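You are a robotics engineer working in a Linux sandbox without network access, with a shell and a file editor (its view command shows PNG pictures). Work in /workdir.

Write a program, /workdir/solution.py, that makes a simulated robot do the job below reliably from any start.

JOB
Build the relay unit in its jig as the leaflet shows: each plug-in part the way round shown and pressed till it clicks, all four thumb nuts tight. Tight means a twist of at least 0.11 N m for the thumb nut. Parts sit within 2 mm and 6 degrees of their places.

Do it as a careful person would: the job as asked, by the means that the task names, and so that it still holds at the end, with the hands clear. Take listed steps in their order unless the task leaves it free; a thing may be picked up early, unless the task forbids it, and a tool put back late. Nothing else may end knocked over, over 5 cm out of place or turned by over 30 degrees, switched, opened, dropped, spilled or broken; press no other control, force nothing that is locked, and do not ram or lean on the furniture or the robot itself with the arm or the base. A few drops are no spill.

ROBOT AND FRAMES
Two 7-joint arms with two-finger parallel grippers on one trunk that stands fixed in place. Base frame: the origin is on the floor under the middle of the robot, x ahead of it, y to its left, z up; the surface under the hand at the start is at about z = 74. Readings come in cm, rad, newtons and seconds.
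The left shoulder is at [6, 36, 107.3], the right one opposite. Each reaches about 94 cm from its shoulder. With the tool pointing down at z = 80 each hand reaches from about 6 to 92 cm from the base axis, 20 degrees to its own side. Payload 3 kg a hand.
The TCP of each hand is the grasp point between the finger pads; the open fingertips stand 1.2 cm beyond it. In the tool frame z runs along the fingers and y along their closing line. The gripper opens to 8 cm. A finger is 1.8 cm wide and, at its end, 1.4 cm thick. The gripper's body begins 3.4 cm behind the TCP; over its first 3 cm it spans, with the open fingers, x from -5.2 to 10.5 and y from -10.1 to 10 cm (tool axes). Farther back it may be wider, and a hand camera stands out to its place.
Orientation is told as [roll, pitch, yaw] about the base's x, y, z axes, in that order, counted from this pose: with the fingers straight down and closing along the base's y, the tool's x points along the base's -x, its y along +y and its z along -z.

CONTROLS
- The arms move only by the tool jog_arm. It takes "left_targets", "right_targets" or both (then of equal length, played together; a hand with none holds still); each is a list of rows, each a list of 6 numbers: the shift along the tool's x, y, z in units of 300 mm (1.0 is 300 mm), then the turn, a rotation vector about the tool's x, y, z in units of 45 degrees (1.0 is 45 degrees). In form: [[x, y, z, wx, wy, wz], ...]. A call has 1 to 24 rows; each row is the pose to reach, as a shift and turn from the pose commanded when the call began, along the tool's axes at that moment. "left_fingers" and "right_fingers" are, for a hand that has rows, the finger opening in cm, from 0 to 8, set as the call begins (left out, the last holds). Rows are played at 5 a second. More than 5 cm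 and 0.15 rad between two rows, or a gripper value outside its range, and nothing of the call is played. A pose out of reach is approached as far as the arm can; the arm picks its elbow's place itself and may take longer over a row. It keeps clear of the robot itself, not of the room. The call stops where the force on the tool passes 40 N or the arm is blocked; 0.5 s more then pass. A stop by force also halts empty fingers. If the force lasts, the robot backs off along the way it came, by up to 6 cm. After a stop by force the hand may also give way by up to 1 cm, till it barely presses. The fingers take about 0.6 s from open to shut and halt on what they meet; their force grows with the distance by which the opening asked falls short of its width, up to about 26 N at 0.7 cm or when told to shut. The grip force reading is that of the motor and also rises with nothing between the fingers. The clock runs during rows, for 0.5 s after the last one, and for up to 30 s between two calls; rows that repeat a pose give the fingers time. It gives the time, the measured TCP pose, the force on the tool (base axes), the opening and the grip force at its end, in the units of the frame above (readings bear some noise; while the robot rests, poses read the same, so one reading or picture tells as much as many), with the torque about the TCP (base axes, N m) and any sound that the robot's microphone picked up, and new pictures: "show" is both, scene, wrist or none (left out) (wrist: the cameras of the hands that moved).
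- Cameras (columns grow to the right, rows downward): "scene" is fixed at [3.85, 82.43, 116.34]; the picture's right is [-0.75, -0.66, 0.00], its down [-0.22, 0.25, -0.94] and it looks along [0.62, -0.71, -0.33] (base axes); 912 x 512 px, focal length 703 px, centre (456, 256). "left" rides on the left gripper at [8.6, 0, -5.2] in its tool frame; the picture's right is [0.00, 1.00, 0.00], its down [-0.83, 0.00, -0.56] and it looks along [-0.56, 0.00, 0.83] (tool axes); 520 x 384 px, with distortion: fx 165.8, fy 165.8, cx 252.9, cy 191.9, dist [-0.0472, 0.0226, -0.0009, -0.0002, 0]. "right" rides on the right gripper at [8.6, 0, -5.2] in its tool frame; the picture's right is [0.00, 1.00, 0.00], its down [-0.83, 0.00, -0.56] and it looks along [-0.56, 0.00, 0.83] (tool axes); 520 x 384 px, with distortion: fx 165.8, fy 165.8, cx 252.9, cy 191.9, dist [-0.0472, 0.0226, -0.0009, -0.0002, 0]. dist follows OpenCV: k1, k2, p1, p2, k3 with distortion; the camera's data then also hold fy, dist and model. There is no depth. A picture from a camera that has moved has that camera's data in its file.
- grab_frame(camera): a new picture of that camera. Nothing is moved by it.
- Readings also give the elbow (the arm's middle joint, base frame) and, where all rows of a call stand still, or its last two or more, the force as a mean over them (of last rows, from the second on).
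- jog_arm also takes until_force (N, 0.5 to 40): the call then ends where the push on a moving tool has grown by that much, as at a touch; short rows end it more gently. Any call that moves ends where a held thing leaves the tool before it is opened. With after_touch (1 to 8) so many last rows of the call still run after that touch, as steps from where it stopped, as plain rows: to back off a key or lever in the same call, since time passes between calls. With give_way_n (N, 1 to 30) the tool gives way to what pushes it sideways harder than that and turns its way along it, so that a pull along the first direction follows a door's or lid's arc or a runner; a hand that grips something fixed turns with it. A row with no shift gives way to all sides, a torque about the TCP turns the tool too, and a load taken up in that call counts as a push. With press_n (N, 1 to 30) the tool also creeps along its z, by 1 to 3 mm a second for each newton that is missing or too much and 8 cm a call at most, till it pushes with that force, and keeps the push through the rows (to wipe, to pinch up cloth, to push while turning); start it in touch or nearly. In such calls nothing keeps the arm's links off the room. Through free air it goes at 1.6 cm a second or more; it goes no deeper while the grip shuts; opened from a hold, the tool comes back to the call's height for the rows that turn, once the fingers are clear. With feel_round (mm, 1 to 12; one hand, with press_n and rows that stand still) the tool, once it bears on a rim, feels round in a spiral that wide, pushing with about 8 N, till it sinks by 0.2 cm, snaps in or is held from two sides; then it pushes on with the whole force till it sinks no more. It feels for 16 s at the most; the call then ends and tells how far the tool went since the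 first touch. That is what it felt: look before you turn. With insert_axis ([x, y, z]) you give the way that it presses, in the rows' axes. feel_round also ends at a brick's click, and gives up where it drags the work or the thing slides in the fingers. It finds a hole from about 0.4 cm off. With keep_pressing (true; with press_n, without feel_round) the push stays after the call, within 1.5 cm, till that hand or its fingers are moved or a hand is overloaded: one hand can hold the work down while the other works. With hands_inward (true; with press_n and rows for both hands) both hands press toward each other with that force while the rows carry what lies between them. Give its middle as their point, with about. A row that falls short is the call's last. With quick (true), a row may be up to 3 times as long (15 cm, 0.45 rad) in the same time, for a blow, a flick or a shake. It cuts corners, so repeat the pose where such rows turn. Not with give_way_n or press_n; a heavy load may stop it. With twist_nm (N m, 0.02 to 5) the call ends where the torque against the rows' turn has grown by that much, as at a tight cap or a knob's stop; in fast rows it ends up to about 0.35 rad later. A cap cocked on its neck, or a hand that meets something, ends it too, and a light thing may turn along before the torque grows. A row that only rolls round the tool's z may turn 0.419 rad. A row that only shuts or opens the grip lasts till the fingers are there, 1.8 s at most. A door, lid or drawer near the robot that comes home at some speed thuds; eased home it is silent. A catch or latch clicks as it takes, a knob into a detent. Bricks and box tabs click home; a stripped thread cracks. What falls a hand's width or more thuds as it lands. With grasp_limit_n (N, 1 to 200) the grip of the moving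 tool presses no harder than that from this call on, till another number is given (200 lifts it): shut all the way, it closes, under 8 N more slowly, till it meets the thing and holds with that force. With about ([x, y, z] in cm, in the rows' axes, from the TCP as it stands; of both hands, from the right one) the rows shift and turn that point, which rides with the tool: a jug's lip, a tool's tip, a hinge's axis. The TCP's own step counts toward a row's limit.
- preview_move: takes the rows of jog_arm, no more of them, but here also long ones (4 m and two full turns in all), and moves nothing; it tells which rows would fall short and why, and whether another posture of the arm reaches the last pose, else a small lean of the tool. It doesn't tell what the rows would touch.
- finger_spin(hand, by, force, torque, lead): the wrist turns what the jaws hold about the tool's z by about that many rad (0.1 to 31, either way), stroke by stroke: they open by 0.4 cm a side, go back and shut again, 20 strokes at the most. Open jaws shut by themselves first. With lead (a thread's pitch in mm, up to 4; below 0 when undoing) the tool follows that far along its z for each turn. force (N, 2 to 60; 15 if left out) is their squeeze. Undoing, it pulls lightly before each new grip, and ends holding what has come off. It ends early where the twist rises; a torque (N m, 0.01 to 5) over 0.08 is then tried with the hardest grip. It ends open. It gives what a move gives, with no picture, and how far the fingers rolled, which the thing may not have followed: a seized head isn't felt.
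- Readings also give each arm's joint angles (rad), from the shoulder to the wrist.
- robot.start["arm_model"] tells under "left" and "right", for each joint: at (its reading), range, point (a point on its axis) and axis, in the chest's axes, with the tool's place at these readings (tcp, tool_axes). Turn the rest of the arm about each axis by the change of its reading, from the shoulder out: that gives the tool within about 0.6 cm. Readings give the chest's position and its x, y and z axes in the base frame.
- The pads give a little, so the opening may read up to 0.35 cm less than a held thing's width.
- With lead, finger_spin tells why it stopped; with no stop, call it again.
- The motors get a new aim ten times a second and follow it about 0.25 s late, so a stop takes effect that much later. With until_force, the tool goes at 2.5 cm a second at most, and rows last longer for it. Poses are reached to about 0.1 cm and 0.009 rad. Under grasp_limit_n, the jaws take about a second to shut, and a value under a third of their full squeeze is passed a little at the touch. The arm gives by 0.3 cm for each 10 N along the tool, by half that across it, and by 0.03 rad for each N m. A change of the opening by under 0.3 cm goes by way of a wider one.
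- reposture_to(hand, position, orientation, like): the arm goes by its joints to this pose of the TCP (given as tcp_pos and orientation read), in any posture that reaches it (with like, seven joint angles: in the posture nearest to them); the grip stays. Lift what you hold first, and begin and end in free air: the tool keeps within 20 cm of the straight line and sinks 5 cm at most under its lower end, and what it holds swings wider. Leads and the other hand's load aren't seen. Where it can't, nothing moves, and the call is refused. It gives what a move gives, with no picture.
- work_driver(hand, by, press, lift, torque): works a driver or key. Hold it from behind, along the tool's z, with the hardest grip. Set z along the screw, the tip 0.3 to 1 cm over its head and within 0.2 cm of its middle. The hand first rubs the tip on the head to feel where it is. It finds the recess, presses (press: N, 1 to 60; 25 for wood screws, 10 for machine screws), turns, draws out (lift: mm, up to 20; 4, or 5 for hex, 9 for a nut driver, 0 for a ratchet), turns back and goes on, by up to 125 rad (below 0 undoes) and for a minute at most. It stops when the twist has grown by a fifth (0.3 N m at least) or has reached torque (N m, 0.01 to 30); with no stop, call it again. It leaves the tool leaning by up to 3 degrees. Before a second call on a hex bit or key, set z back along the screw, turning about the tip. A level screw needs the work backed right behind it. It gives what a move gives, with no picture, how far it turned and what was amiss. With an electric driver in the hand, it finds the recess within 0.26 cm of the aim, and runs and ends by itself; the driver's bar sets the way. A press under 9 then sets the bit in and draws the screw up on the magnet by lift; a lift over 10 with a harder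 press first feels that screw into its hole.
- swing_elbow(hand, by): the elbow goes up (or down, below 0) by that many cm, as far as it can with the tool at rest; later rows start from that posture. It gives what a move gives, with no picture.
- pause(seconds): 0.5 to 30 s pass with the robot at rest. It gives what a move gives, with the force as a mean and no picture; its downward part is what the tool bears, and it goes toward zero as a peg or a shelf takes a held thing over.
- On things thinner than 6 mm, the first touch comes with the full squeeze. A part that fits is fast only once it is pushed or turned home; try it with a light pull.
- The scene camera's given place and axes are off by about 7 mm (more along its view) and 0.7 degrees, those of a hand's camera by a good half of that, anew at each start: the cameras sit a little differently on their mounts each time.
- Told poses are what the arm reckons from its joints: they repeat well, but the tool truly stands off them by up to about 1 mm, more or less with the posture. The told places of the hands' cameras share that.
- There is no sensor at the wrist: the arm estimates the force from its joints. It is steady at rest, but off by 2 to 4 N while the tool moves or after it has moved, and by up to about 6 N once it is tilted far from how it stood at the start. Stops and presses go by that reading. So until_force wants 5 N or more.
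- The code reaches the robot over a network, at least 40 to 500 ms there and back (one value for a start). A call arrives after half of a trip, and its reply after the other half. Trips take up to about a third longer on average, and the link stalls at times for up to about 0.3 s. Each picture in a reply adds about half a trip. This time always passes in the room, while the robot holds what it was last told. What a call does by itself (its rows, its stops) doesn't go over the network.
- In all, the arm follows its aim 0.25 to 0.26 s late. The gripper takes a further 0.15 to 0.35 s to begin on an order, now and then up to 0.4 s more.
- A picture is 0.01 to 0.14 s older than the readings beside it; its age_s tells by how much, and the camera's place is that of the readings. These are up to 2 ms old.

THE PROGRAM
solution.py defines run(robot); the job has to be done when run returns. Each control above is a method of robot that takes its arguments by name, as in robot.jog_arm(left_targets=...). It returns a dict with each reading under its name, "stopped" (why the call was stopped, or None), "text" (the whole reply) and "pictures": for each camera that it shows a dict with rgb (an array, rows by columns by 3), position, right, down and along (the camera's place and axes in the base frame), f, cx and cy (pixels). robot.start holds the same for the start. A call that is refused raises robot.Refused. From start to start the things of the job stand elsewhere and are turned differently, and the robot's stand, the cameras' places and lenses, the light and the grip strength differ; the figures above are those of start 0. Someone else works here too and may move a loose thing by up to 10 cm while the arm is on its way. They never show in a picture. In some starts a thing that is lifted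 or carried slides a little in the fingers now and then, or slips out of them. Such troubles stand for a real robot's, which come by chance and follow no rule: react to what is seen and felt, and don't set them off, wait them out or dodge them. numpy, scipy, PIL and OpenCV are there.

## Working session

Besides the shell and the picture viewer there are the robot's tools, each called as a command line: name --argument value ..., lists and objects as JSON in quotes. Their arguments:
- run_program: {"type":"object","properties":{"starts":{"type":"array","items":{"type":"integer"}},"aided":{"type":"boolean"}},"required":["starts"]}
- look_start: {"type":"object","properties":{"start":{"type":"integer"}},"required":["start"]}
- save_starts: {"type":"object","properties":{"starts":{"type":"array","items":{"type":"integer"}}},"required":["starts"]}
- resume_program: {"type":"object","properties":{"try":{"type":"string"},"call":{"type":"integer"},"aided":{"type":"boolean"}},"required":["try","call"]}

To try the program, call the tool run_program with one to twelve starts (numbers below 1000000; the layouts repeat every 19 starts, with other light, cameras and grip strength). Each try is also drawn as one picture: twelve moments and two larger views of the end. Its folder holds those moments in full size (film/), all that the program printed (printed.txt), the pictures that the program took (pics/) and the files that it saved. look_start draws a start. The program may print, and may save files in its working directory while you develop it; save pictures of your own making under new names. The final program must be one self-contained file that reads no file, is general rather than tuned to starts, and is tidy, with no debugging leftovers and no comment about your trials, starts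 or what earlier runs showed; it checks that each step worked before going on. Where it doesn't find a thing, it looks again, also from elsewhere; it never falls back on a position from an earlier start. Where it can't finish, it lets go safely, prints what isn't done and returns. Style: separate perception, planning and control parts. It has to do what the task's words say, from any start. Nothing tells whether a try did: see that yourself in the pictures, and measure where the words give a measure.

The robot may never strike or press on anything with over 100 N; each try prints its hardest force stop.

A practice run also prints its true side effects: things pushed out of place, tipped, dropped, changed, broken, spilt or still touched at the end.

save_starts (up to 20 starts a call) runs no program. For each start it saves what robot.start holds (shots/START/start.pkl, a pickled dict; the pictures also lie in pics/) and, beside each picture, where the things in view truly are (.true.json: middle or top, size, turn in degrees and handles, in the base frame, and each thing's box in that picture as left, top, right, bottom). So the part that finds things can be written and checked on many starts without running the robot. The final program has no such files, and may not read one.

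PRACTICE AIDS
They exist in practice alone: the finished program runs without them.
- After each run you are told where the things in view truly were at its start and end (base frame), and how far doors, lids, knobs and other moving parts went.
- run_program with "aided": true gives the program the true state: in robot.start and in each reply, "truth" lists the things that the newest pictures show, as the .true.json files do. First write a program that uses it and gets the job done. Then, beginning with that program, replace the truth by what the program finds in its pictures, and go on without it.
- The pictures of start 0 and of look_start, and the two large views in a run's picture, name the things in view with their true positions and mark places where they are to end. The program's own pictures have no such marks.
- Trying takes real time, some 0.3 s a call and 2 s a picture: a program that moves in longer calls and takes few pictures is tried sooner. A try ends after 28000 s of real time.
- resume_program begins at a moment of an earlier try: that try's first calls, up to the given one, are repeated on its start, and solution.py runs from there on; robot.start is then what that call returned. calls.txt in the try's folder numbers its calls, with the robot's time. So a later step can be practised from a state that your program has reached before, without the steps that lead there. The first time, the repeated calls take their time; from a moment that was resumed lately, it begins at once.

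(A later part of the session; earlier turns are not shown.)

```bash
cd /workdir; ls; wc -l src/*.py; cmp solution.py backup/solution_final3.py && echo same; cat src/j_job.py
```

```text
backup
dev
pics
runs
shots
solution.py
src
start0
   251 src/a_geometry.py
   154 src/b_catalogue.py
   252 src/c_views.py
   345 src/d_finding.py
   128 src/e_scene.py
   161 src/f_planning.py
   364 src/g_grips.py
   170 src/h_control.py
   352 src/i_skills.py
   189 src/j_job.py
  2366 total
same


# =============================================================================================
# The job
# =============================================================================================

TABLE_HEIGHT = 74.0
MOST_MOVES, MOST_DEAD_ENDS = 30, 4
OVERVIEWS = [shift(56, 10, 106) @ turn(Y, 15) @ DOWN, shift(60, -4, 104) @ turn(Y, 22) @ DOWN,
             shift(58, 22, 110) @ turn(Z, -30) @ turn(Y, 10) @ DOWN]
# For the right hand, and mirrored for the left: point on the bench, distance, yaw and pitch of the tool.
JIG_SHOTS = [(0, 0, 22, 0, -5), (0, 4, 22, 130, 20), (0, 3, 22, -50, 25)]
BENCH_SHOTS = [(8, -22, 26, 40, 30), (32, -18, 26, 100, 20), (30, 20, 26, 0, 15), (42, 2, 26, 20, 25)]
CLOSER_SHOTS = [(x, y, 19, yaw, 25)
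                for x, ys, yaw in ((4, (-28, -14, 0, 12), 70), (18, (26, 12, -4, -20, -32), -20),
                                   (32, (-28, -12, 4, 20), 60), (46, (24, 6, -12, -28), 0))
                for y in ys]


class Job:
    """Finds the things, and fits one kind of part after another."""

    def __init__(self, robot):
        self.link = Link(robot)
        self.cameras = {side: Camera(Arm(self.link, side)) for side in ('left', 'right')}
        self.scene, self.hands = None, {}

    def hand(self, side):
        """The hand of one side, with the other one out of its way."""
        for other in self.hands.values():
            if other.arm.side != side:
                other.park()
        return self.hands[side]

    def hand_near(self, point):
        return self.hand('left' if point[1] > 0 else 'right')

    def find_workplace(self):
        """Finds the jig and the leaflet from high above. Gives the picture that shows them."""
        camera, other = self.cameras['left'], self.cameras['right'].arm
        other.swing_to(rest_pose(other))
        for tool in OVERVIEWS:
            camera.arm.swing_to(tool)
            view = camera.look()
            fit = find_jig([view], TABLE_HEIGHT)
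            if fit.support > LIKELY:
                self.scene = Scene(fit.pose)
                view.gains = mat_gains(view, self.scene.bench, self.scene.things(), view.gains)
                self.scene.leaflet = find_leaflet([view], self.scene.bench, [])
                self.hands = {side: Hand(each, self.scene) for side, each in self.cameras.items()}
                return view
        raise Setback('the jig is nowhere to be seen')

    def shoot(self, side, shots):
        hand = self.hand(side)
        mirror = -hand.arm.reach.sign
        views = [hand.look_at(carry(self.scene.bench, (mirror * x, y, 1)), distance, mirror * yaw, pitch)
                 for x, y, distance, yaw, pitch in shots]
        return [view for view in views if view]

    def survey(self):
        """Looks over the whole bench, sets both cameras true on the jig, and finds the parts."""
        overview = self.find_workplace()
        views = [overview, *(view for side in self.hands for view in self.shoot(side, JIG_SHOTS + BENCH_SHOTS))]
        jigs = {}
        for side, camera in self.cameras.items():
            camera.mount, jigs[side] = calibrate([view for view in views if view.side == side], self.scene.jig)
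        self.scene.anchor(np.mean(list(jigs.values()), 0))
        for side, camera in self.cameras.items():
            camera.arm.add_bias(self.scene.jig[:3, 3] - jigs[side][:3, 3])
        for view in views:
            view.move_by(self.cameras[view.side].arm.bias)
        self.scene.leaflet = find_leaflet([overview], self.scene.bench, [])
        self.scene.discover(views)

    def look_round(self, point, distance):
        return self.hand_near(point).look_round(point, distance)

    def make_sure(self, parts):
        """Takes a closer look at parts that were found anew, and forgets those that turn out not to be there."""
        for part in parts:
            views = self.look_round(part.middle, 11 + part.kind.shape.radius)
            if views and self.scene.confirm(views, part) < LIKELY:
                self.scene.parts.remove(part)

    def search(self, kind):
        """Looks for parts where they were lost and then, for those needed now, on the unit and all over the bench."""
        scene = self.scene
        places, scene.lost = [*scene.lost, (kind, carry(scene.jig, 2 * Z))], []
        for distance, (wanted, point) in itertools.product((20, 15, 28), places):
            if scene.missing(wanted):
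                self.make_sure(scene.discover(self.look_round(point, distance), point))
        for shots, side in itertools.product((JIG_SHOTS + BENCH_SHOTS, CLOSER_SHOTS), self.hands):
            if scene.missing(kind):
                self.make_sure(scene.discover(self.shoot(side, shots)))

    def open_catches(self):
        """How many more plug-in parts count as fitted than are latched, going by the sounds."""
        return len(self.scene.latched()) - self.link.snaps + self.link.pops

    def mend_catches(self):
        """After a pop, presses the plug-in parts till one snaps in again; one that has left its socket is lost."""
        scene, centre = self.scene, carry(self.scene.jig, 3 * Z)
        hand = self.hand_near(centre)
        views = hand.look_round(centre, 16)
        astray = [part for part in scene.latched() if self.open_catches() > 0
                  and not (scene.shows(views, part, within=(0.4, 8)) and hand.press_in(part))]
        for part in astray if self.open_catches() > 0 else ():
            scene.lose(part)
        self.link.pops -= max(self.open_catches(), 0)

    def reclaim_latched(self, kind):
        """Counts a part in its socket as fitted if a snap is unaccounted for: lifting it would lift the unit."""
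        for part in self.scene.loose(kind) if kind.clicks and self.open_catches() < 0 else ():
            seat = self.scene.seat_under(part)
            if seat:
                self.scene.mark_fitted(part, seat)
                return True
        return False

    def advance(self, kind):
        """Makes one move towards fitting a part of this kind."""
        scene = self.scene
        self.search(kind)
        if self.reclaim_latched(kind):
            return
        transfer = plan_transfer(scene, [hand.arm.reach for hand in self.hands.values()], scene.loose(kind))
        if transfer is None:
            for part in scene.loose(kind):
                scene.lose(part)
            scene.mishaps.clear()
            raise DeadEnd(f'no {kind.name} is found where it can be taken')
        handling = Handling(self.hand(transfer.side), transfer)
        try:
            handling.run()
        except Setback as setback:
            handling.recover(setback)
            raise

    def next_kind(self):
        return next(filter(self.scene.open_seats, BUILD_ORDER), None)

    def fit_one_more(self):
        count, dead_ends = len(self.scene.fitted()), 0
        for _ in range(MOST_MOVES):
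            try:
                self.empty_hands()
                if self.open_catches() > 0 and self.scene.open_seats(GUARD_COVER):
                    self.mend_catches()
                self.advance(self.next_kind())
            except Setback as setback:
                print(f'Setback: {setback}.')
                dead_ends += isinstance(setback, DeadEnd)
            if len(self.scene.fitted()) > count:
                return
            if dead_ends == MOST_DEAD_ENDS:
                break
        raise Setback(f'a {self.next_kind().name} could not be fitted')

    def build(self):
        while self.next_kind():
            self.fit_one_more()
        if self.open_catches() > 0:
            raise Setback('a plug-in part was heard to come loose under the cover')

    def left_to_do(self):
        counts = {kind.name: len(self.scene.open_seats(kind) if self.scene else kind.seats) for kind in BUILD_ORDER}
        return ', '.join(f'{count} x {name}' for name, count in counts.items() if count) or 'none'

    def empty_hands(self):
        for hand in self.hands.values():
            hand.put_down_here()

    def stand_clear(self):
        for step in (self.empty_hands, *(hand.park for hand in self.hands.values())):
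            with contextlib.suppress(Setback):
                step()


def run(robot):
    job = Job(robot)
    try:
        job.survey()
        job.build()
        print('The relay unit is built.')
    except Setback as setback:
        print(f'Stopped: {setback}. Not fitted: {job.left_to_do()}.')
    finally:
        job.stand_clear()
```

```bash
cd /workdir; cat src/e_scene.py; cat dev/mk.py; cat dev/hook.py; cat dev/x_nut4.py
```

```text
@dataclass(eq=False)
class Part:
    """A part, the seat that it is fitted in, and the close pictures of it where it lies."""
    kind: Kind
    pose: np.ndarray
    seat: tuple = None
    views: tuple = ()

    @property
    def middle(self):
        return carry(self.pose, self.kind.shape.middle)

    @property
    def placed(self):
        return self.kind.shape, self.pose


class Scene:
    """What is known to be where, which parts have gone astray, and which arm had a mishap at which pose."""

    def __init__(self, jig):
        self.leaflet, self.parts, self.lost, self.mishaps = None, [], [], []
        self.anchor(jig)

    def anchor(self, jig):
        self.jig = shift(*jig[:3, 3]) @ turn(Z, heading(jig[:, 0]))
        self.bench = self.jig @ shift(z=-BASE_HEIGHT)

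    def things(self, *without):
        """Shape and pose of everything but the given parts; the bench top comes first."""
        return [*((shape, self.bench @ place) for shape, place in FURNITURE), (JIG, self.jig),
                *((shape, self.leaflet @ place) for shape, place in LEAFLET_BULK if self.leaflet is not None),
                *(part.placed for part in self.parts if part not in without)]

    def loose(self, kind=None):
        return [part for part in self.parts if part.seat is None and kind in (None, part.kind)]

    def fitted(self, kind=None):
        return [part for part in self.parts if part.seat is not None and kind in (None, part.kind)]

    def latched(self):
        return [part for part in self.fitted() if part.kind.clicks]

    def open_seats(self, kind):
        return [seat for seat in kind.seats if seat not in [part.seat for part in self.fitted(kind)]]

    def missing(self, kind):
        return len(self.open_seats(kind)) - len(self.loose(kind))

    @property
    def clutter_top(self):
        """A level above all parts whose places are not known; a lost plate may lie on the tips of the studs."""
        return self.bench[2, 3] + (10.3 if self.missing(MAIN_BOARD) or self.missing(GUARD_COVER) else 5.3)

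    def discover(self, views, around=None):
        """Adds the missing parts that the pictures show, on the whole bench or around a point, and gives them."""
        known = len(self.parts)
        low, high = np.array([BENCH_LEFT, BENCH_FRONT, 0.3]), np.array([BENCH_RIGHT, BENCH_BACK, 4.2])
        if around is not None:
            x, y, _ = carry(inverse(self.bench), around)
            low[:2], high = np.maximum(low[:2], (x - 18, y - 18)), np.r_[np.minimum(high[:2], (x + 18, y + 18)), 8.5]
        for plates in (True, False):
            kinds = [kind for kind in BUILD_ORDER if kind.is_plate == plates and self.missing(kind)]
            ballot = kinds and Ballot(views, self.things(), self.bench, low, high)
            for kind in sorted(kinds, key=lambda each: len(each.telltales)):
                self.parts += [Part(kind, sighting.pose) for sighting in
                               find_parts(views, ballot, kind, self.missing(kind), self.things())]
        return self.parts[known:]

    def lose(self, part, since=None):
        """Notes where to look for a part: at its last place, and along its way from an earlier one."""
        way = (part.pose if since is None else since)[:2, 3] - part.pose[:2, 3]
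        self.parts.remove(part)
        self.lost += [(part.kind, np.r_[part.middle[:2] + share * way, self.bench[2, 3] + 1])
                      for share in np.linspace(0, 1, 1 + int(np.ceil((length(way) - 6) / 20)))]

    def confirm(self, views, part):
        """Refines a loose part's pose from close pictures, and tells how sure it is that the part is there.

        Where they show it on the same spot but another way round, its earlier pictures have a say too.
        """
        kind, others = part.kind, self.things(part)
        anchor = kind.shape.solids[kind.telltales[0]].centre
        spot = carry(part.pose, anchor)
        sighting = recognise(views, kind, spot, anchor, others, [part.pose])
        earlier = part.views[-8:] if length(carry(sighting.pose, anchor) - spot) < 0.5 else ()
        if earlier and separation(nearest_twin(kind, sighting.pose, part.pose), part.pose)[1] > 45:
            joint = recognise([*earlier, *views], kind, spot, anchor, others, [part.pose, sighting.pose])
            sighting = joint if joint.quality > sighting.quality - 0.15 else sighting
        if sighting.quality > LIKELY:
            part.pose, part.views = sighting.pose, (*earlier, *views)
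        return sighting.quality

    def doubt(self, point):
        """Gives up the poses of the loose parts round a point, so that they are looked for anew."""
        for part in self.loose():
            if length(part.middle - point) < 12:
                self.lose(part)

    def seat_under(self, part):
        """The open seat that a part stands in or just over, or None."""
        offsets = {seat: part.pose[:3, 3] - carry(self.jig, seat) for seat in self.open_seats(part.kind)}
        return next((seat for seat, offset in offsets.items()
                     if length(offset[:2]) < 0.6 and abs(offset[2]) < 0.7 and lean(part.pose) < 20), None)

    def shows(self, views, part, enough=LIKELY, within=None):
        """Whether the pictures show a part within so many cm and degrees of the pose that it is thought to have."""
        fit = fit_pose(views, *part.placed, (5, 3, 2, 1.5), stiffness_of(0.15, 2), self.things(part))
        within = within or (0.25, 1.2 if part.kind.is_plate else 5)
        return fit.support > enough and np.less(separation(fit.pose, part.pose), within).all()

    def lacks(self, view, part):
        """Whether a picture has a clear sight of a part's place, and the part is not there."""
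        in_sight = view.sees(carry(part.pose, [part.kind.handle.centre]), self.things(part)).all()
        return in_sight and not self.shows([view], part, 0.3, (0.25, 6))

    def mark_fitted(self, part, seat):
        part.seat, part.pose = seat, nearest_twin(part.kind, self.jig @ shift(*seat), part.pose)

    def seat_pose(self, views, part, seat):
        """Where the pictures put a seat: sockets go by the board, all else by the base and its studs."""
        carrier = self.fitted(MAIN_BOARD)[0] if part.kind.clicks else None
        shape, place = carrier.placed if carrier else (JIG, self.jig)
        others = [each for each in self.things(carrier) if each[0] is not JIG]
        fit = fit_pose(views, shape, place, (4, 2.5, 1.5, 1.5), stiffness_of(0.08, 0.15), others)
        return (fit.pose if fit.support > 0.45 else place) @ shift(*seat) @ shift(z=-BOARD_TOP if carrier else 0)
"""usage: mk.py [until=KIND] [state=runs/X:call] [extra=file]"""
import sys,glob,base64
c=dict(a.split('=') for a in sys.argv[1:])
if 'state' in c:
    r,n=c['state'].split(':'); c['call']=int(n); c['state']=base64.b64encode(open('/workdir/runs/%s/v/state%s.pkl'%(r,n),'rb').read()).decode()
s=''.join(open(f).read() for f in sorted(glob.glob('/workdir/src/*.py')))+'\nCONFIG=%r\n'%c+open('/workdir/dev/hook.py').read()+(open(c['extra']).read() if 'extra' in c else '')
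compile(s,'solution.py','exec'); open('/workdir/solution.py','w').write(s)


# ---- development hooks
import pickle, time, os, traceback, base64
LOG=open('log.txt','w'); T00=time.time(); STATE=dict(n=0,views=0,t=0)
def log(*a): LOG.write(' '.join(map(str,a))+'\n'); LOG.flush()
_print=print
def print(*a):
    log('!!',*a)
    if not str(a[0]).startswith('Setback'): _print(*a)
np.set_printoptions(precision=2,suppress=True,linewidth=200)
def deg(s): return np.r_[s[:3],np.degrees(s[3:])].round(2)
def wrap(owner,name,after=None,before=None):
    f=owner[name] if isinstance(owner,dict) else getattr(owner,name)
    def g(*a,**k):
        pre=before(*a,**k) if before else None
        r=f(*a,**k)
        if after: after(r,pre,*a,**k)
        return r
    g.__name__=name
    owner.__setitem__(name,g) if isinstance(owner,dict) else setattr(owner,name,g)
class Cap(BaseException): pass
def _call(r,pre,link,control,**k):
    STATE['n']+=1
    if time.time()-T00>float(CONFIG.get('cap',2400)): raise Cap()
    if r.get('truth'): STATE['truth']=r['truth']
    if control=='preview_move' and 'short' in r['text']: log('   #%d preview'%STATE['n'],r['text'][r['text'].find('('):][:110],link.readings[('left' if 'left_targets' in k else 'right')+'_joint angles'])
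    if control in('grab_frame','preview_move'): return
    s=k.get('hand') or ('left' if 'left_targets' in k else 'right'); STATE['t']=r.get('time_s')
    log('   #%d t%.0f %s %s'%(STATE['n'],r.get('time_s',0),control[:6],s[0]),len(k.get(s+'_targets',())),{a:(round(b,2) if isinstance(b,float) else b) for a,b in k.items() if 'targets' not in a and a not in('hand','insert_axis')} or '',r.get(s+'_tcp_pos'),'F',r.get(s+'_force'),'Mz',r.get(s+'_moment',[0]*3)[2],'w',r.get(s+'_gripper_width'),r.get(s+'_finger_force'),r['stopped'] or '',r.get('heard',''),r.get('fingers rolled',''),*[l for l in r['text'].splitlines() if 'felt' in l or 'reach' in l or 'touch' in l])
wrap(Link,'call',_call)
os.makedirs('v',exist_ok=True)
def scene_state(sc): return sc and (sc.jig,sc.leaflet,[(p.kind.name,p.pose,p.seat) for p in sc.parts],[(k.name,p) for k,p in sc.lost])
def _look(v,pre,cam,scene=None):
    v.id=STATE['views']; STATE['views']+=1
    pickle.dump((dict(v.__dict__),scene_state(scene),STATE.get('truth')),open('v/%03d.pkl'%v.id,'wb'))
wrap(Camera,'look',_look)
def _adv(job,kind):
    pickle.dump((scene_state(job.scene),{s:(c.mount,c.offsets,c.gains,c.arm.bias,c.arm.aim) for s,c in job.cameras.items()}),open('v/state%d.pkl'%STATE['n'],'wb'))
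    log('== %s after call %d, t %.0f real %.0f'%(kind.name,STATE['n'],STATE['t'],time.time()-T00))
wrap(Job,'advance',None,_adv)
def _plan(t,t0,sc,R,parts):
    log('  PLAN',*(('NONE',[(p.middle,round(lean(p.pose))) for p in parts]) if t is None else (t.side,t.part.kind.name,t.part.middle,'lean %.0f'%lean(t.part.pose),'->',t.seat[:2] if t.seat else ('STAGE',t.goal[:2,3],round(lean(t.goal))),'cost %.1f depth %.2f w %.2f'%(t.cost,t.grip.depth,t.grip.width),'tilts',[round(180-lean(q@t.grip.tool)) for q in (t.part.pose,t.goal)])),'%.0fs'%(time.time()-t0))
wrap(globals(),'plan_transfer',_plan,lambda *a:time.time())
def _rec(s,pre,views,kind,spot,anchor,others,hints=()):
    if len(hints): log('  confirm v',[v.id for v in views],'q%.2f s%.2f'%(s.quality,s.support),deg(step_between(hints[0],s.pose)),carry(s.pose,kind.shape.middle),'lean %.0f'%lean(s.pose),'mark %.2f'%mark_contrast(views,kind,s.pose,others))
wrap(globals(),'recognise',_rec)
wrap(globals(),'fit_in_hand',lambda f,pre,v,kind,held,*a:log('  inhand v%d s%.2f'%(v.id,f.support),deg(step_between(shift(),f.pose@inverse(held))),'origin moved',(f.pose-held)[:3,3]))
wrap(Scene,'seat_pose',lambda P,pre,sc,views,part,seat:log('  seat',deg(step_between(sc.jig@shift(*seat),P))))
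wrap(Scene,'discover',lambda r,pre,sc,views,around=None:log('  discover',[v.id for v in views],[(p.kind.name,p.middle.round(1).tolist(),round(lean(p.pose))) for p in sc.parts[pre:]],'missing',[k.name for k in BUILD_ORDER if sc.missing(k)]),lambda sc,*a:len(sc.parts))
def _seated(r,pre,sc,views,part,e=None,within=None):
    if r and e: return
    f=fit_pose(views,*part.placed,(5,3,2,1.5),stiffness_of(.15,2),sc.things(part)); log('  SEATED',r,part.kind.name,[v.id for v in views],'s%.2f'%f.support,deg(step_between(part.pose,f.pose)))
wrap(Scene,'shows',_seated)
wrap(Handling,'start_nut',lambda r,pre,h,goal,target:log('  nut on',r,'at',deg(step_between(goal,h.arm.tool@h.hand.held))))
wrap(Handling,'press_home',lambda r,pre,h,goal,target:log('  home',r,'at',deg(step_between(goal,h.arm.tool@h.hand.held))))
wrap(globals(),'calibrate',lambda r,pre,*a:log('  cal',deg(step_between(shift(),r[0])),deg(step_between(shift(),r[1]))))
if CONFIG.get('drop'):
    RNG=np.random.default_rng(int(time.time()*1e6)%2**31); _go=Hand.try_to_go; _follow=Arm.follow
    def try_to_go(hand,*a,**k):
        p=hand.part; STATE['drop']=p and (not p.kind.is_plate or CONFIG.get('plates')) and getattr(p.kind,'drops',0)<(1+(len(p.kind.seats)>2)+(p.kind is THUMB_NUT)) and RNG.random()<float(CONFIG['drop'])/(1 if p.kind is THUMB_NUT else len(p.kind.seats)**.7) and p
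        try: return _go(hand,*a,**k)
        finally: STATE['drop']=None
    def follow(arm,poses,opening=None,settle=1):
        p=STATE.pop('drop',None)
        if not p or len(poses)<6: return _follow(arm,poses,opening,settle)
        k=RNG.integers(1,len(poses)-2); p.kind.drops=getattr(p.kind,'drops',0)+1
        _follow(arm,poses[:k],None,0); log('  DROP',p.kind.name,'at',carry(poses[k+1],np.zeros(3)))
        arm.play(poses[k:k+6],arm.opening+.8); arm.set_fingers(0)
        t=arm.link.call('grab_frame',camera='scene').get('truth') or []
        log('  TRUTH',[(q['centre'],q['tilt']) for q in t if p.kind.name in q['name']])
        raise Setback('test drop')
    Hand.try_to_go=try_to_go; Arm.follow=follow
if CONFIG.get('nospin'):
    def _spin(arm,angle,torque,force=0):
        arm.link.call('finger_spin',hand=arm.side,by=min(4,angle),force=15,torque=torque,lead=THREAD_LEAD); arm.aim=arm.tool; return True
    Arm.spin=_spin; _cs=Handling.check_seated
    Handling.check_seated=lambda h,goal,seat:h.scene.mark_fitted(h.part,seat) if h.kind is THUMB_NUT else _cs(h,goal,seat)
_run=run
def run(robot):
    try:
        if CONFIG.get('until'): 
            names=[k.name for k in BUILD_ORDER]
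            def build(job):
                while job.next_kind() and names.index(job.next_kind().name)<=names.index(CONFIG['until']): job.fit_one_more()
                log('catches',job.link.snaps,job.link.pops,len(job.scene.latched()))
            Job.build=build
        if CONFIG.get('state'):
            def survey(job):
                (j,l,P,L),cams=pickle.loads(base64.b64decode(CONFIG['state'])); K={k.name:k for k in BUILD_ORDER}
                sc=job.scene=Scene(j); sc.leaflet=l; sc.parts=[Part(K[n],p,s) for n,p,s in P]; sc.lost=[(K[q[0]],q[1] if len(q)==2 else q[1][:3,3]) for q in L]; STATE['n']=CONFIG['call']
                for s,c in job.cameras.items(): c.mount,c.offsets,c.gains,c.arm.bias,c.arm.aim=cams[s]
                job.hands={s:Hand(c,sc) for s,c in job.cameras.items()}; job.link.snaps=len(sc.latched())
                if 'tweak' in globals(): tweak(job)
            Job.survey=survey
        _run(robot)
    except Cap: print('dev: time cap')
    except Exception:
        log(traceback.format_exc()); raise
    log('END real %.0f'%(time.time()-T00))
Job.next_kind=lambda self: None if len(self.scene.fitted(THUMB_NUT))>=3 else next((k for k in BUILD_ORDER if not k.clicks and self.scene.open_seats(k)),None)
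_lg=Hand.let_go; _tt=Handling.tighten
def _tight(self):
    if not self.scene.fitted(THUMB_NUT):
        def lg(hand,depth=1.5):
            Hand.let_go=_lg; log('RAMP')
            for t in (.13,.13,.14,.15,.16,.18,.2,.23,.26,.3):
                if not hand.arm.spin(.6,t) and t>.135: break
            _lg(hand,depth)
        Hand.let_go=lg
    _tt(self)
Handling.tighten=_tight
```

```bash
cd /workdir; cat src/i_skills.py
```

```text
def rest_pose(arm):
    return shift(38, 58 * arm.reach.sign, 102) @ DOWN


class Hand:
    """An arm and its camera at work in the scene, keeping clear of what is in it."""

    def __init__(self, camera, scene):
        self.arm, self.camera, self.scene = camera.arm, camera, scene
        self.part, self.held = None, None

    def clearance(self, *more):
        return Clearance(self.arm.reach, [*self.scene.things(self.part), *more])

    def try_to_go(self, goal, opening=None, low=False, then=()):
        """Takes a free way to a pose from which the arm can go on to the poses in then, if there is one.

        Unless low, the way also passes over any loose part whose place is not known.
        """
        arm, clearance, widest = self.arm, self.clearance(), max(opening or 0, self.arm.opening)
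        if widest > arm.opening + 0.1 and clearance.of_fingers(arm.aim, widest) < 0.5:
            arm.move(shift(z=4) @ arm.aim)
        load = self.part and Bulk([(self.part.kind.shape, self.held)])
        floor = 0 if low else self.scene.clutter_top
        for route in itertools.islice(clearance.routes(arm.aim, goal, opening or widest, load, floor), 4):
            if arm.can_travel([*route, *map(arm.reach.coordinates, then)]):
                arm.travel(route, 4.5 if load is None else 1.8 if self.part.kind.is_plate else 3.0, opening)
                return True
        return False

    def go(self, goal, opening=None, low=False, then=()):
        """Goes to a pose; where the arm's posture is in the way, it mends that first."""
        if self.try_to_go(goal, opening, low, then):
            return
        if self.part:
            self.arm.raise_elbow()
        else:
            self.park()
        if not self.try_to_go(goal, opening, False, then):
            raise NoWay(f'the {self.arm.side} hand finds no free way')

    def park(self):
        arm, rest = self.arm, rest_pose(self.arm)
        if separation(arm.aim, rest)[0] > 2 and not self.try_to_go(rest):
            with contextlib.suppress(Setback):
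                arm.move(shift(z=rest[2, 3] - arm.aim[2, 3]) @ arm.aim, 3)
            arm.unwind_to(rest)
        if arm.is_contorted():
            with contextlib.suppress(Setback):
                arm.unwind_to(rest)

    def look(self):
        return self.camera.look(self.scene)

    def look_at(self, point, distance, yaw, pitch):
        """A picture of a point from about the wished direction, or None if the camera can't get there."""
        clutter = BENCH_TOP, shift(z=self.scene.clutter_top - 1 - self.scene.bench[2, 3]) @ self.scene.bench
        viewpoints = itertools.islice(self.clearance(clutter).viewpoints(point, distance, yaw, pitch), 5)
        return self.look() if any(self.try_to_go(tool, 8.0) for tool in viewpoints) else None

    def look_round(self, point, distance):
        """Pictures of a point from three sides."""
        views = [self.look_at(point, distance, -self.arm.reach.sign * yaw, pitch)
                 for yaw, pitch in ((-30, 10), (30, 32), (110, 10))]
        return [view for view in views if view]

    def aim_for(self, tool, view):
        """The command that brings the tool to a pose, allowing for how far it stood off at the picture."""
        return tool @ inverse(view.tool) @ self.arm.aim

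    def holds(self):
        return self.arm.opening > 0.3

    def check_hold(self):
        if not self.holds():
            raise Setback(f'the {self.part.kind.name} slipped out of the fingers')

    def look_at_load(self):
        """Takes a picture and finds in it how the part sits in the fingers."""
        self.check_hold()
        view = self.look()
        fit = fit_in_hand(view, self.part.kind, self.held, self.scene.things(self.part))
        self.held = fit.pose if fit.support > 0.4 else self.held
        self.part.pose = view.tool @ self.held
        return view

    def let_go(self, depth=1.5):
        """Opens just enough to free the part, and draws back from it."""
        arm = self.arm
        if self.part:
            self.part.pose, self.part = usual_twin(self.part.kind, arm.tool @ self.held), None
        arm.set_fingers(arm.opening + RELEASE_SLACK + 0.05)
        arm.move(arm.aim @ shift(z=-depth - 2), 1.0, settle=2)

    def press_in(self, part):
        """Presses a plug-in part down in its socket with the shut fingertips; tells whether they felt it."""
        arm, judge = self.arm, GripJudge(self.arm.reach, self.scene, part)
        top = part.pose @ shift(z=part.kind.shape.high[2] + FINGERTIP)
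        tool = min((top @ turn(Z, yaw) @ DOWN for yaw in range(0, 360, 90)), key=lambda each: judge.put_cost(each, 0))
        arm.set_fingers(0)
        self.go(shift(z=3.5) @ tool, then=[tool])
        arm.move(shift(z=0.8) @ tool, 1.0)
        is_there = arm.feel(shift(z=-0.7) @ tool, 9, 0.15)
        arm.move(shift(z=3.5) @ tool)
        return is_there

    def put_down_here(self):
        """Lowers the held part, if there is one, onto whatever is under it, and lets go."""
        if self.part:
            self.arm.feel(shift(z=self.scene.bench[2, 3] - self.arm.aim[2, 3]) @ self.arm.aim, 5)
            self.let_go()


class Handling:
    """Carries out one transfer, and checks each of its steps."""

    def __init__(self, hand, transfer):
        self.hand, self.arm, self.scene, self.transfer = hand, hand.arm, hand.scene, transfer
        self.part, self.kind, self.grip = transfer.part, transfer.part.kind, transfer.grip
        self.origin, self.working_at, self.snaps_before = self.part.pose, None, hand.arm.link.snaps

    def judge(self):
        return GripJudge(self.arm.reach, self.scene, self.part)

    def opening(self):
        return self.judge().opening_for(self.part.pose @ self.grip.tool, self.grip.width)

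    def run(self):
        self.working_at = self.origin @ self.grip.tool
        self.reach_round(self.close_look())
        stud = self.kind is THUMB_NUT and self.scene.seat_under(self.part)
        if stud:
            self.tighten()
            self.check_seated(nearest_twin(self.kind, self.scene.jig @ shift(*stud), self.part.pose), stud)
            return
        self.grasp()
        if self.transfer.seat is None:
            self.set_down(self.transfer.goal)
        else:
            self.check_seated(self.fit(), self.transfer.seat)

    def hover(self, side_looks):
        """Comes to just over the part, with pictures from some places beside that and, last, from there."""
        hand, tool = self.hand, self.part.pose @ self.grip.tool
        opening, clearance = self.opening(), hand.clearance()
        above, views = tool @ shift(z=-self.grip.depth - 2), []
        for offset in ((-7, 0, 0), (-3, 6, 0), (-3, -6, 0), (0, 6, -4), (0, -6, -4), (-5, 0, -5)):
            beside = shift(z=3) @ above @ shift(*offset)
            if (len(views) < side_looks and clearance.of_all(beside, opening) > 1.0
                    and hand.try_to_go(beside, opening, bool(views))):
                views.append(hand.look())
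        hand.go(above, opening, bool(views), then=[tool])
        return [*views, hand.look()]

    def close_look(self):
        """Hovers over the part and makes sure of its pose. Gives the picture taken from there."""
        part = self.part
        for side_looks in (1, 3) if lean(part.pose) < 4 else (3,):
            part.pose = self.origin
            views = self.hover(side_looks)
            quality = self.scene.confirm(views, part)
            if not 0.3 < quality < CERTAIN:
                break
        if quality < LIKELY or self.scene.lacks(views[-1], part):
            self.scene.lose(part)
            raise Setback(f'the {self.kind.name} is no longer where it was')
        self.origin = part.pose = self.workable_pose(nearest_twin(self.kind, part.pose, self.origin))
        if self.transfer.seat and self.kind.marks and mark_contrast(views, self.kind, part.pose, ()) < 0.1:
            raise Setback(f'the marks on the {self.kind.name} do not show')
        return views[-1]

    def workable_pose(self, seen):
        """A pose that agrees with the one seen, as far as pictures can tell, and leaves room for the grip."""
        grip, middle = self.grip, shift(*self.kind.shape.middle)
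        x, y, _ = ((seen - self.origin) @ middle)[:3, 3]
        swing = turn_about((self.origin @ middle)[:3, 3], Z, heading((seen @ inverse(self.origin))[:, 0]))
        if np.less(separation(self.origin @ grip.tool, seen @ grip.tool), (1.0, 12)).all():
            for place in (seen, shift(x, y) @ swing @ self.origin, self.origin):
                if (np.less(separation(place @ middle, seen @ middle), (0.18, 6)).all()
                        and np.isfinite(self.judge().pick_cost(place @ grip.tool, grip.width, slack=0.06))):
                    return place
        raise Setback(f'the {self.kind.name} lies otherwise than it seemed')

    def reach_round(self, view):
        """Brings the open fingers down round the part."""
        arm, grip = self.arm, self.grip
        target = self.hand.aim_for(self.part.pose @ grip.tool, view)
        arm.move(target @ shift(z=-grip.depth - 0.6), opening=self.opening())
        if arm.feel(target, 8) and separation(arm.tool, target)[0] > 0.25:
            arm.move(target @ shift(z=-grip.depth - 2))
            self.scene.doubt(self.part.middle)
            raise Setback(f'the fingers met something beside the {self.kind.name}')

    def grasp(self):
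        hand, arm, grip = self.hand, self.arm, self.grip
        self.part.views = ()
        arm.set_fingers(0)
        is_as_planned = min(0.78 * grip.width, grip.width - 0.45) < arm.opening < grip.width + 0.3
        if not hand.holds() or grip.is_square and not is_as_planned:
            arm.set_fingers(max(arm.opening, grip.width))
            hand.let_go(grip.depth)
            self.scene.lose(self.part)
            raise Setback(f'the fingers did not close squarely on the {self.kind.name}')
        miss = step_between(arm.tool, self.part.pose @ grip.tool)
        hand.part, hand.held = self.part, from_step(miss * [1, 0, 1, 0, 1, 0]) @ inverse(grip.tool)
        hand.held[1, 3] -= carry(hand.held, self.kind.handle.centre)[1]
        self.lift()
        hand.check_hold()

    def lift(self):
        self.part.pose = self.arm.tool @ self.hand.held
        self.arm.move(shift(z=lift_for(self.scene, self.part)) @ self.arm.aim, 0.9)

    def set_down(self, goal):
        """Lowers the held part onto the bench and lets go of it."""
        hand, arm = self.hand, self.arm
        tool, ground = goal @ inverse(hand.held), Bulk([(self.kind.shape, goal)]).low[2]
        self.working_at = tool
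        hand.go(shift(z=2.5) @ tool, then=[tool])
        view = hand.look_at_load() if self.grip.is_square else hand.look()
        too_low = ground - Bulk([(self.kind.shape, tool @ hand.held)]).low[2]
        target = hand.aim_for(tool, view)
        arm.move(shift(z=max(too_low, 0) + (0.6 if self.grip.is_square else 1.2)) @ target, 1.0)
        arm.feel(shift(z=-0.25) @ target, 5, 0.1)
        hand.let_go(self.grip.depth)
        self.part.pose = shift(*self.part.middle[:2], ground) @ on_level(self.kind, levelled(self.part.pose))

    def line_up(self):
        """Brings the part to just above its socket or stud. Gives the seat's pose and the command for it."""
        hand, part = self.hand, self.part
        for height in (0.5, 0.25):
            view = hand.look_at_load()
            goal = nearest_twin(self.kind, self.scene.seat_pose([view], part, self.transfer.seat), part.pose)
            tool = goal @ inverse(hand.held)
            if not np.isfinite(self.judge().put_cost(tool, self.arm.opening, slack=0.2)):
                raise Setback(f'the {self.kind.name} has slid too far in the fingers')
            target = hand.aim_for(tool, view)
            above = shift(z=self.arm.aim[2, 3] - target[2, 3]) @ target
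            if separation(above, self.arm.aim)[0] > 0.3:
                self.arm.move(above, 1.0)
            self.arm.move(shift(z=self.kind.entry + height) @ target, 1.0, settle=2)
        return goal, target

    def height_over(self, goal):
        return (self.arm.tool @ self.hand.held)[2, 3] - goal[2, 3]

    def has_clicked(self):
        return self.kind.clicks and self.arm.link.snaps > self.snaps_before

    def press_home(self, goal, target):
        """Pushes the part down into its seat; tells whether it got there."""
        def is_home():
            return self.has_clicked() if self.kind.clicks else self.height_over(goal) < 0.2

        self.arm.feel(shift(z=max(self.kind.entry - 1.2, -0.5)) @ target, 6, 0.15)
        if self.kind.entry - 1.0 > self.height_over(goal) > 0.2:
            self.arm.feel(shift(z=-0.3) @ target, 7)
        if not is_home():
            self.hand.check_hold()
            self.arm.feel_round(18 if self.kind.clicks else 5)
        return is_home()

    def start_nut(self, goal, target):
        """Sets the nut on the tip of its stud; tells whether it sank onto it."""
        self.arm.feel(target, 5, 0.12)
        self.hand.check_hold()
        if self.height_over(goal) > self.kind.entry - 0.1:
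            self.arm.feel_round(4)
        if self.height_over(goal) < 0.15:
            raise DeadEnd('the thumb nut does not meet the thread')
        return self.height_over(goal) < self.kind.entry - 0.1

    def tighten(self):
        """Spins the nut down its stud till it is felt to be tight, and turns it on a little for a margin."""
        arm, self.hand.part = self.arm, None
        try:
            for count in range(1, 7):
                # The thread is longer than two spins, so an earlier stop doesn't count.
                if arm.spin(18, TIGHT_TORQUE) and count > 2:
                    arm.spin(0.7, MOST_TORQUE, force=35)
                    return
        finally:
            self.hand.let_go(self.grip.depth)
        raise DeadEnd('the thumb nut did not get tight')

    def fit(self):
        """Puts the held part into its seat and lets go of it. Gives the seat's pose."""
        hand, kind = self.hand, self.kind
        height = kind.entry + (2.8 if kind.clicks else 2)
        tool = self.working_at = self.transfer.goal @ inverse(hand.held)
        hand.go(shift(z=height) @ tool, then=[tool])
        for _ in range(3):
            goal, target = self.line_up()
            if kind is THUMB_NUT and self.start_nut(goal, target):
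                self.tighten()
                return goal
            if kind is not THUMB_NUT and self.press_home(goal, target):
                hand.let_go(self.grip.depth)
                return goal
            self.arm.move(shift(z=target[2, 3] + height - self.arm.aim[2, 3]) @ self.arm.aim, 0.7, settle=2)
        raise DeadEnd(f'the {kind.name} does not go into its seat')

    def check_seated(self, goal, seat):
        """Counts the part as fitted if it clicked home, or if the pictures show it in its seat."""
        self.part.pose = goal
        if not (self.kind.clicks or self.scene.shows([self.hand.look()], self.part)
                or self.scene.shows(self.hand.look_round(self.part.middle, 16), self.part)):
            self.scene.lose(self.part)
            raise Setback(f'the {self.kind.name} does not show in its seat')
        self.scene.mark_fitted(self.part, seat)

    def resting_places(self):
        """Poses on the bench in which the held part can be left, the most useful first."""
        planner = TransferPlanner([self.arm.reach], self.scene, self.part)
        grip = Grip(inverse(self.hand.held), self.arm.opening, self.grip.depth, 0)
        for place in (*[self.transfer.goal] * 3, self.origin, self.origin, DOWN @ self.hand.held):
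            _, goal, _ = planner.set_down(self.judge(), grip, on_level(self.kind, place), for_good=True)
            if goal is not None:
                yield goal
        yield self.origin

    def take_stock(self, setback):
        """Notes a mishap, and the loss of the part if it has left the fingers. Tells whether it is still held."""
        hand = self.hand
        self.scene.mishaps.append((self.arm.side, self.working_at, MOST_MISHAPS if isinstance(setback, NoWay) else 1))
        if hand.part:
            self.arm.set_fingers(0)
            self.part.pose = self.arm.tool @ hand.held
            if not hand.holds():
                hand.part = None
                self.scene.lose(self.part, self.origin)
        return hand.part is not None

    def recover(self, setback):
        """Frees the hand after a setback, by standing a part that it still holds on the bench."""
        if not self.take_stock(setback):
            return
        if self.has_clicked():
            self.hand.let_go(self.grip.depth)
            return
        with contextlib.suppress(Setback):
            self.lift()
        for goal in self.resting_places():
            try:
                self.set_down(goal)
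                return
            except Setback as another:
                if not self.take_stock(another):
                    return
        self.hand.put_down_here()
```

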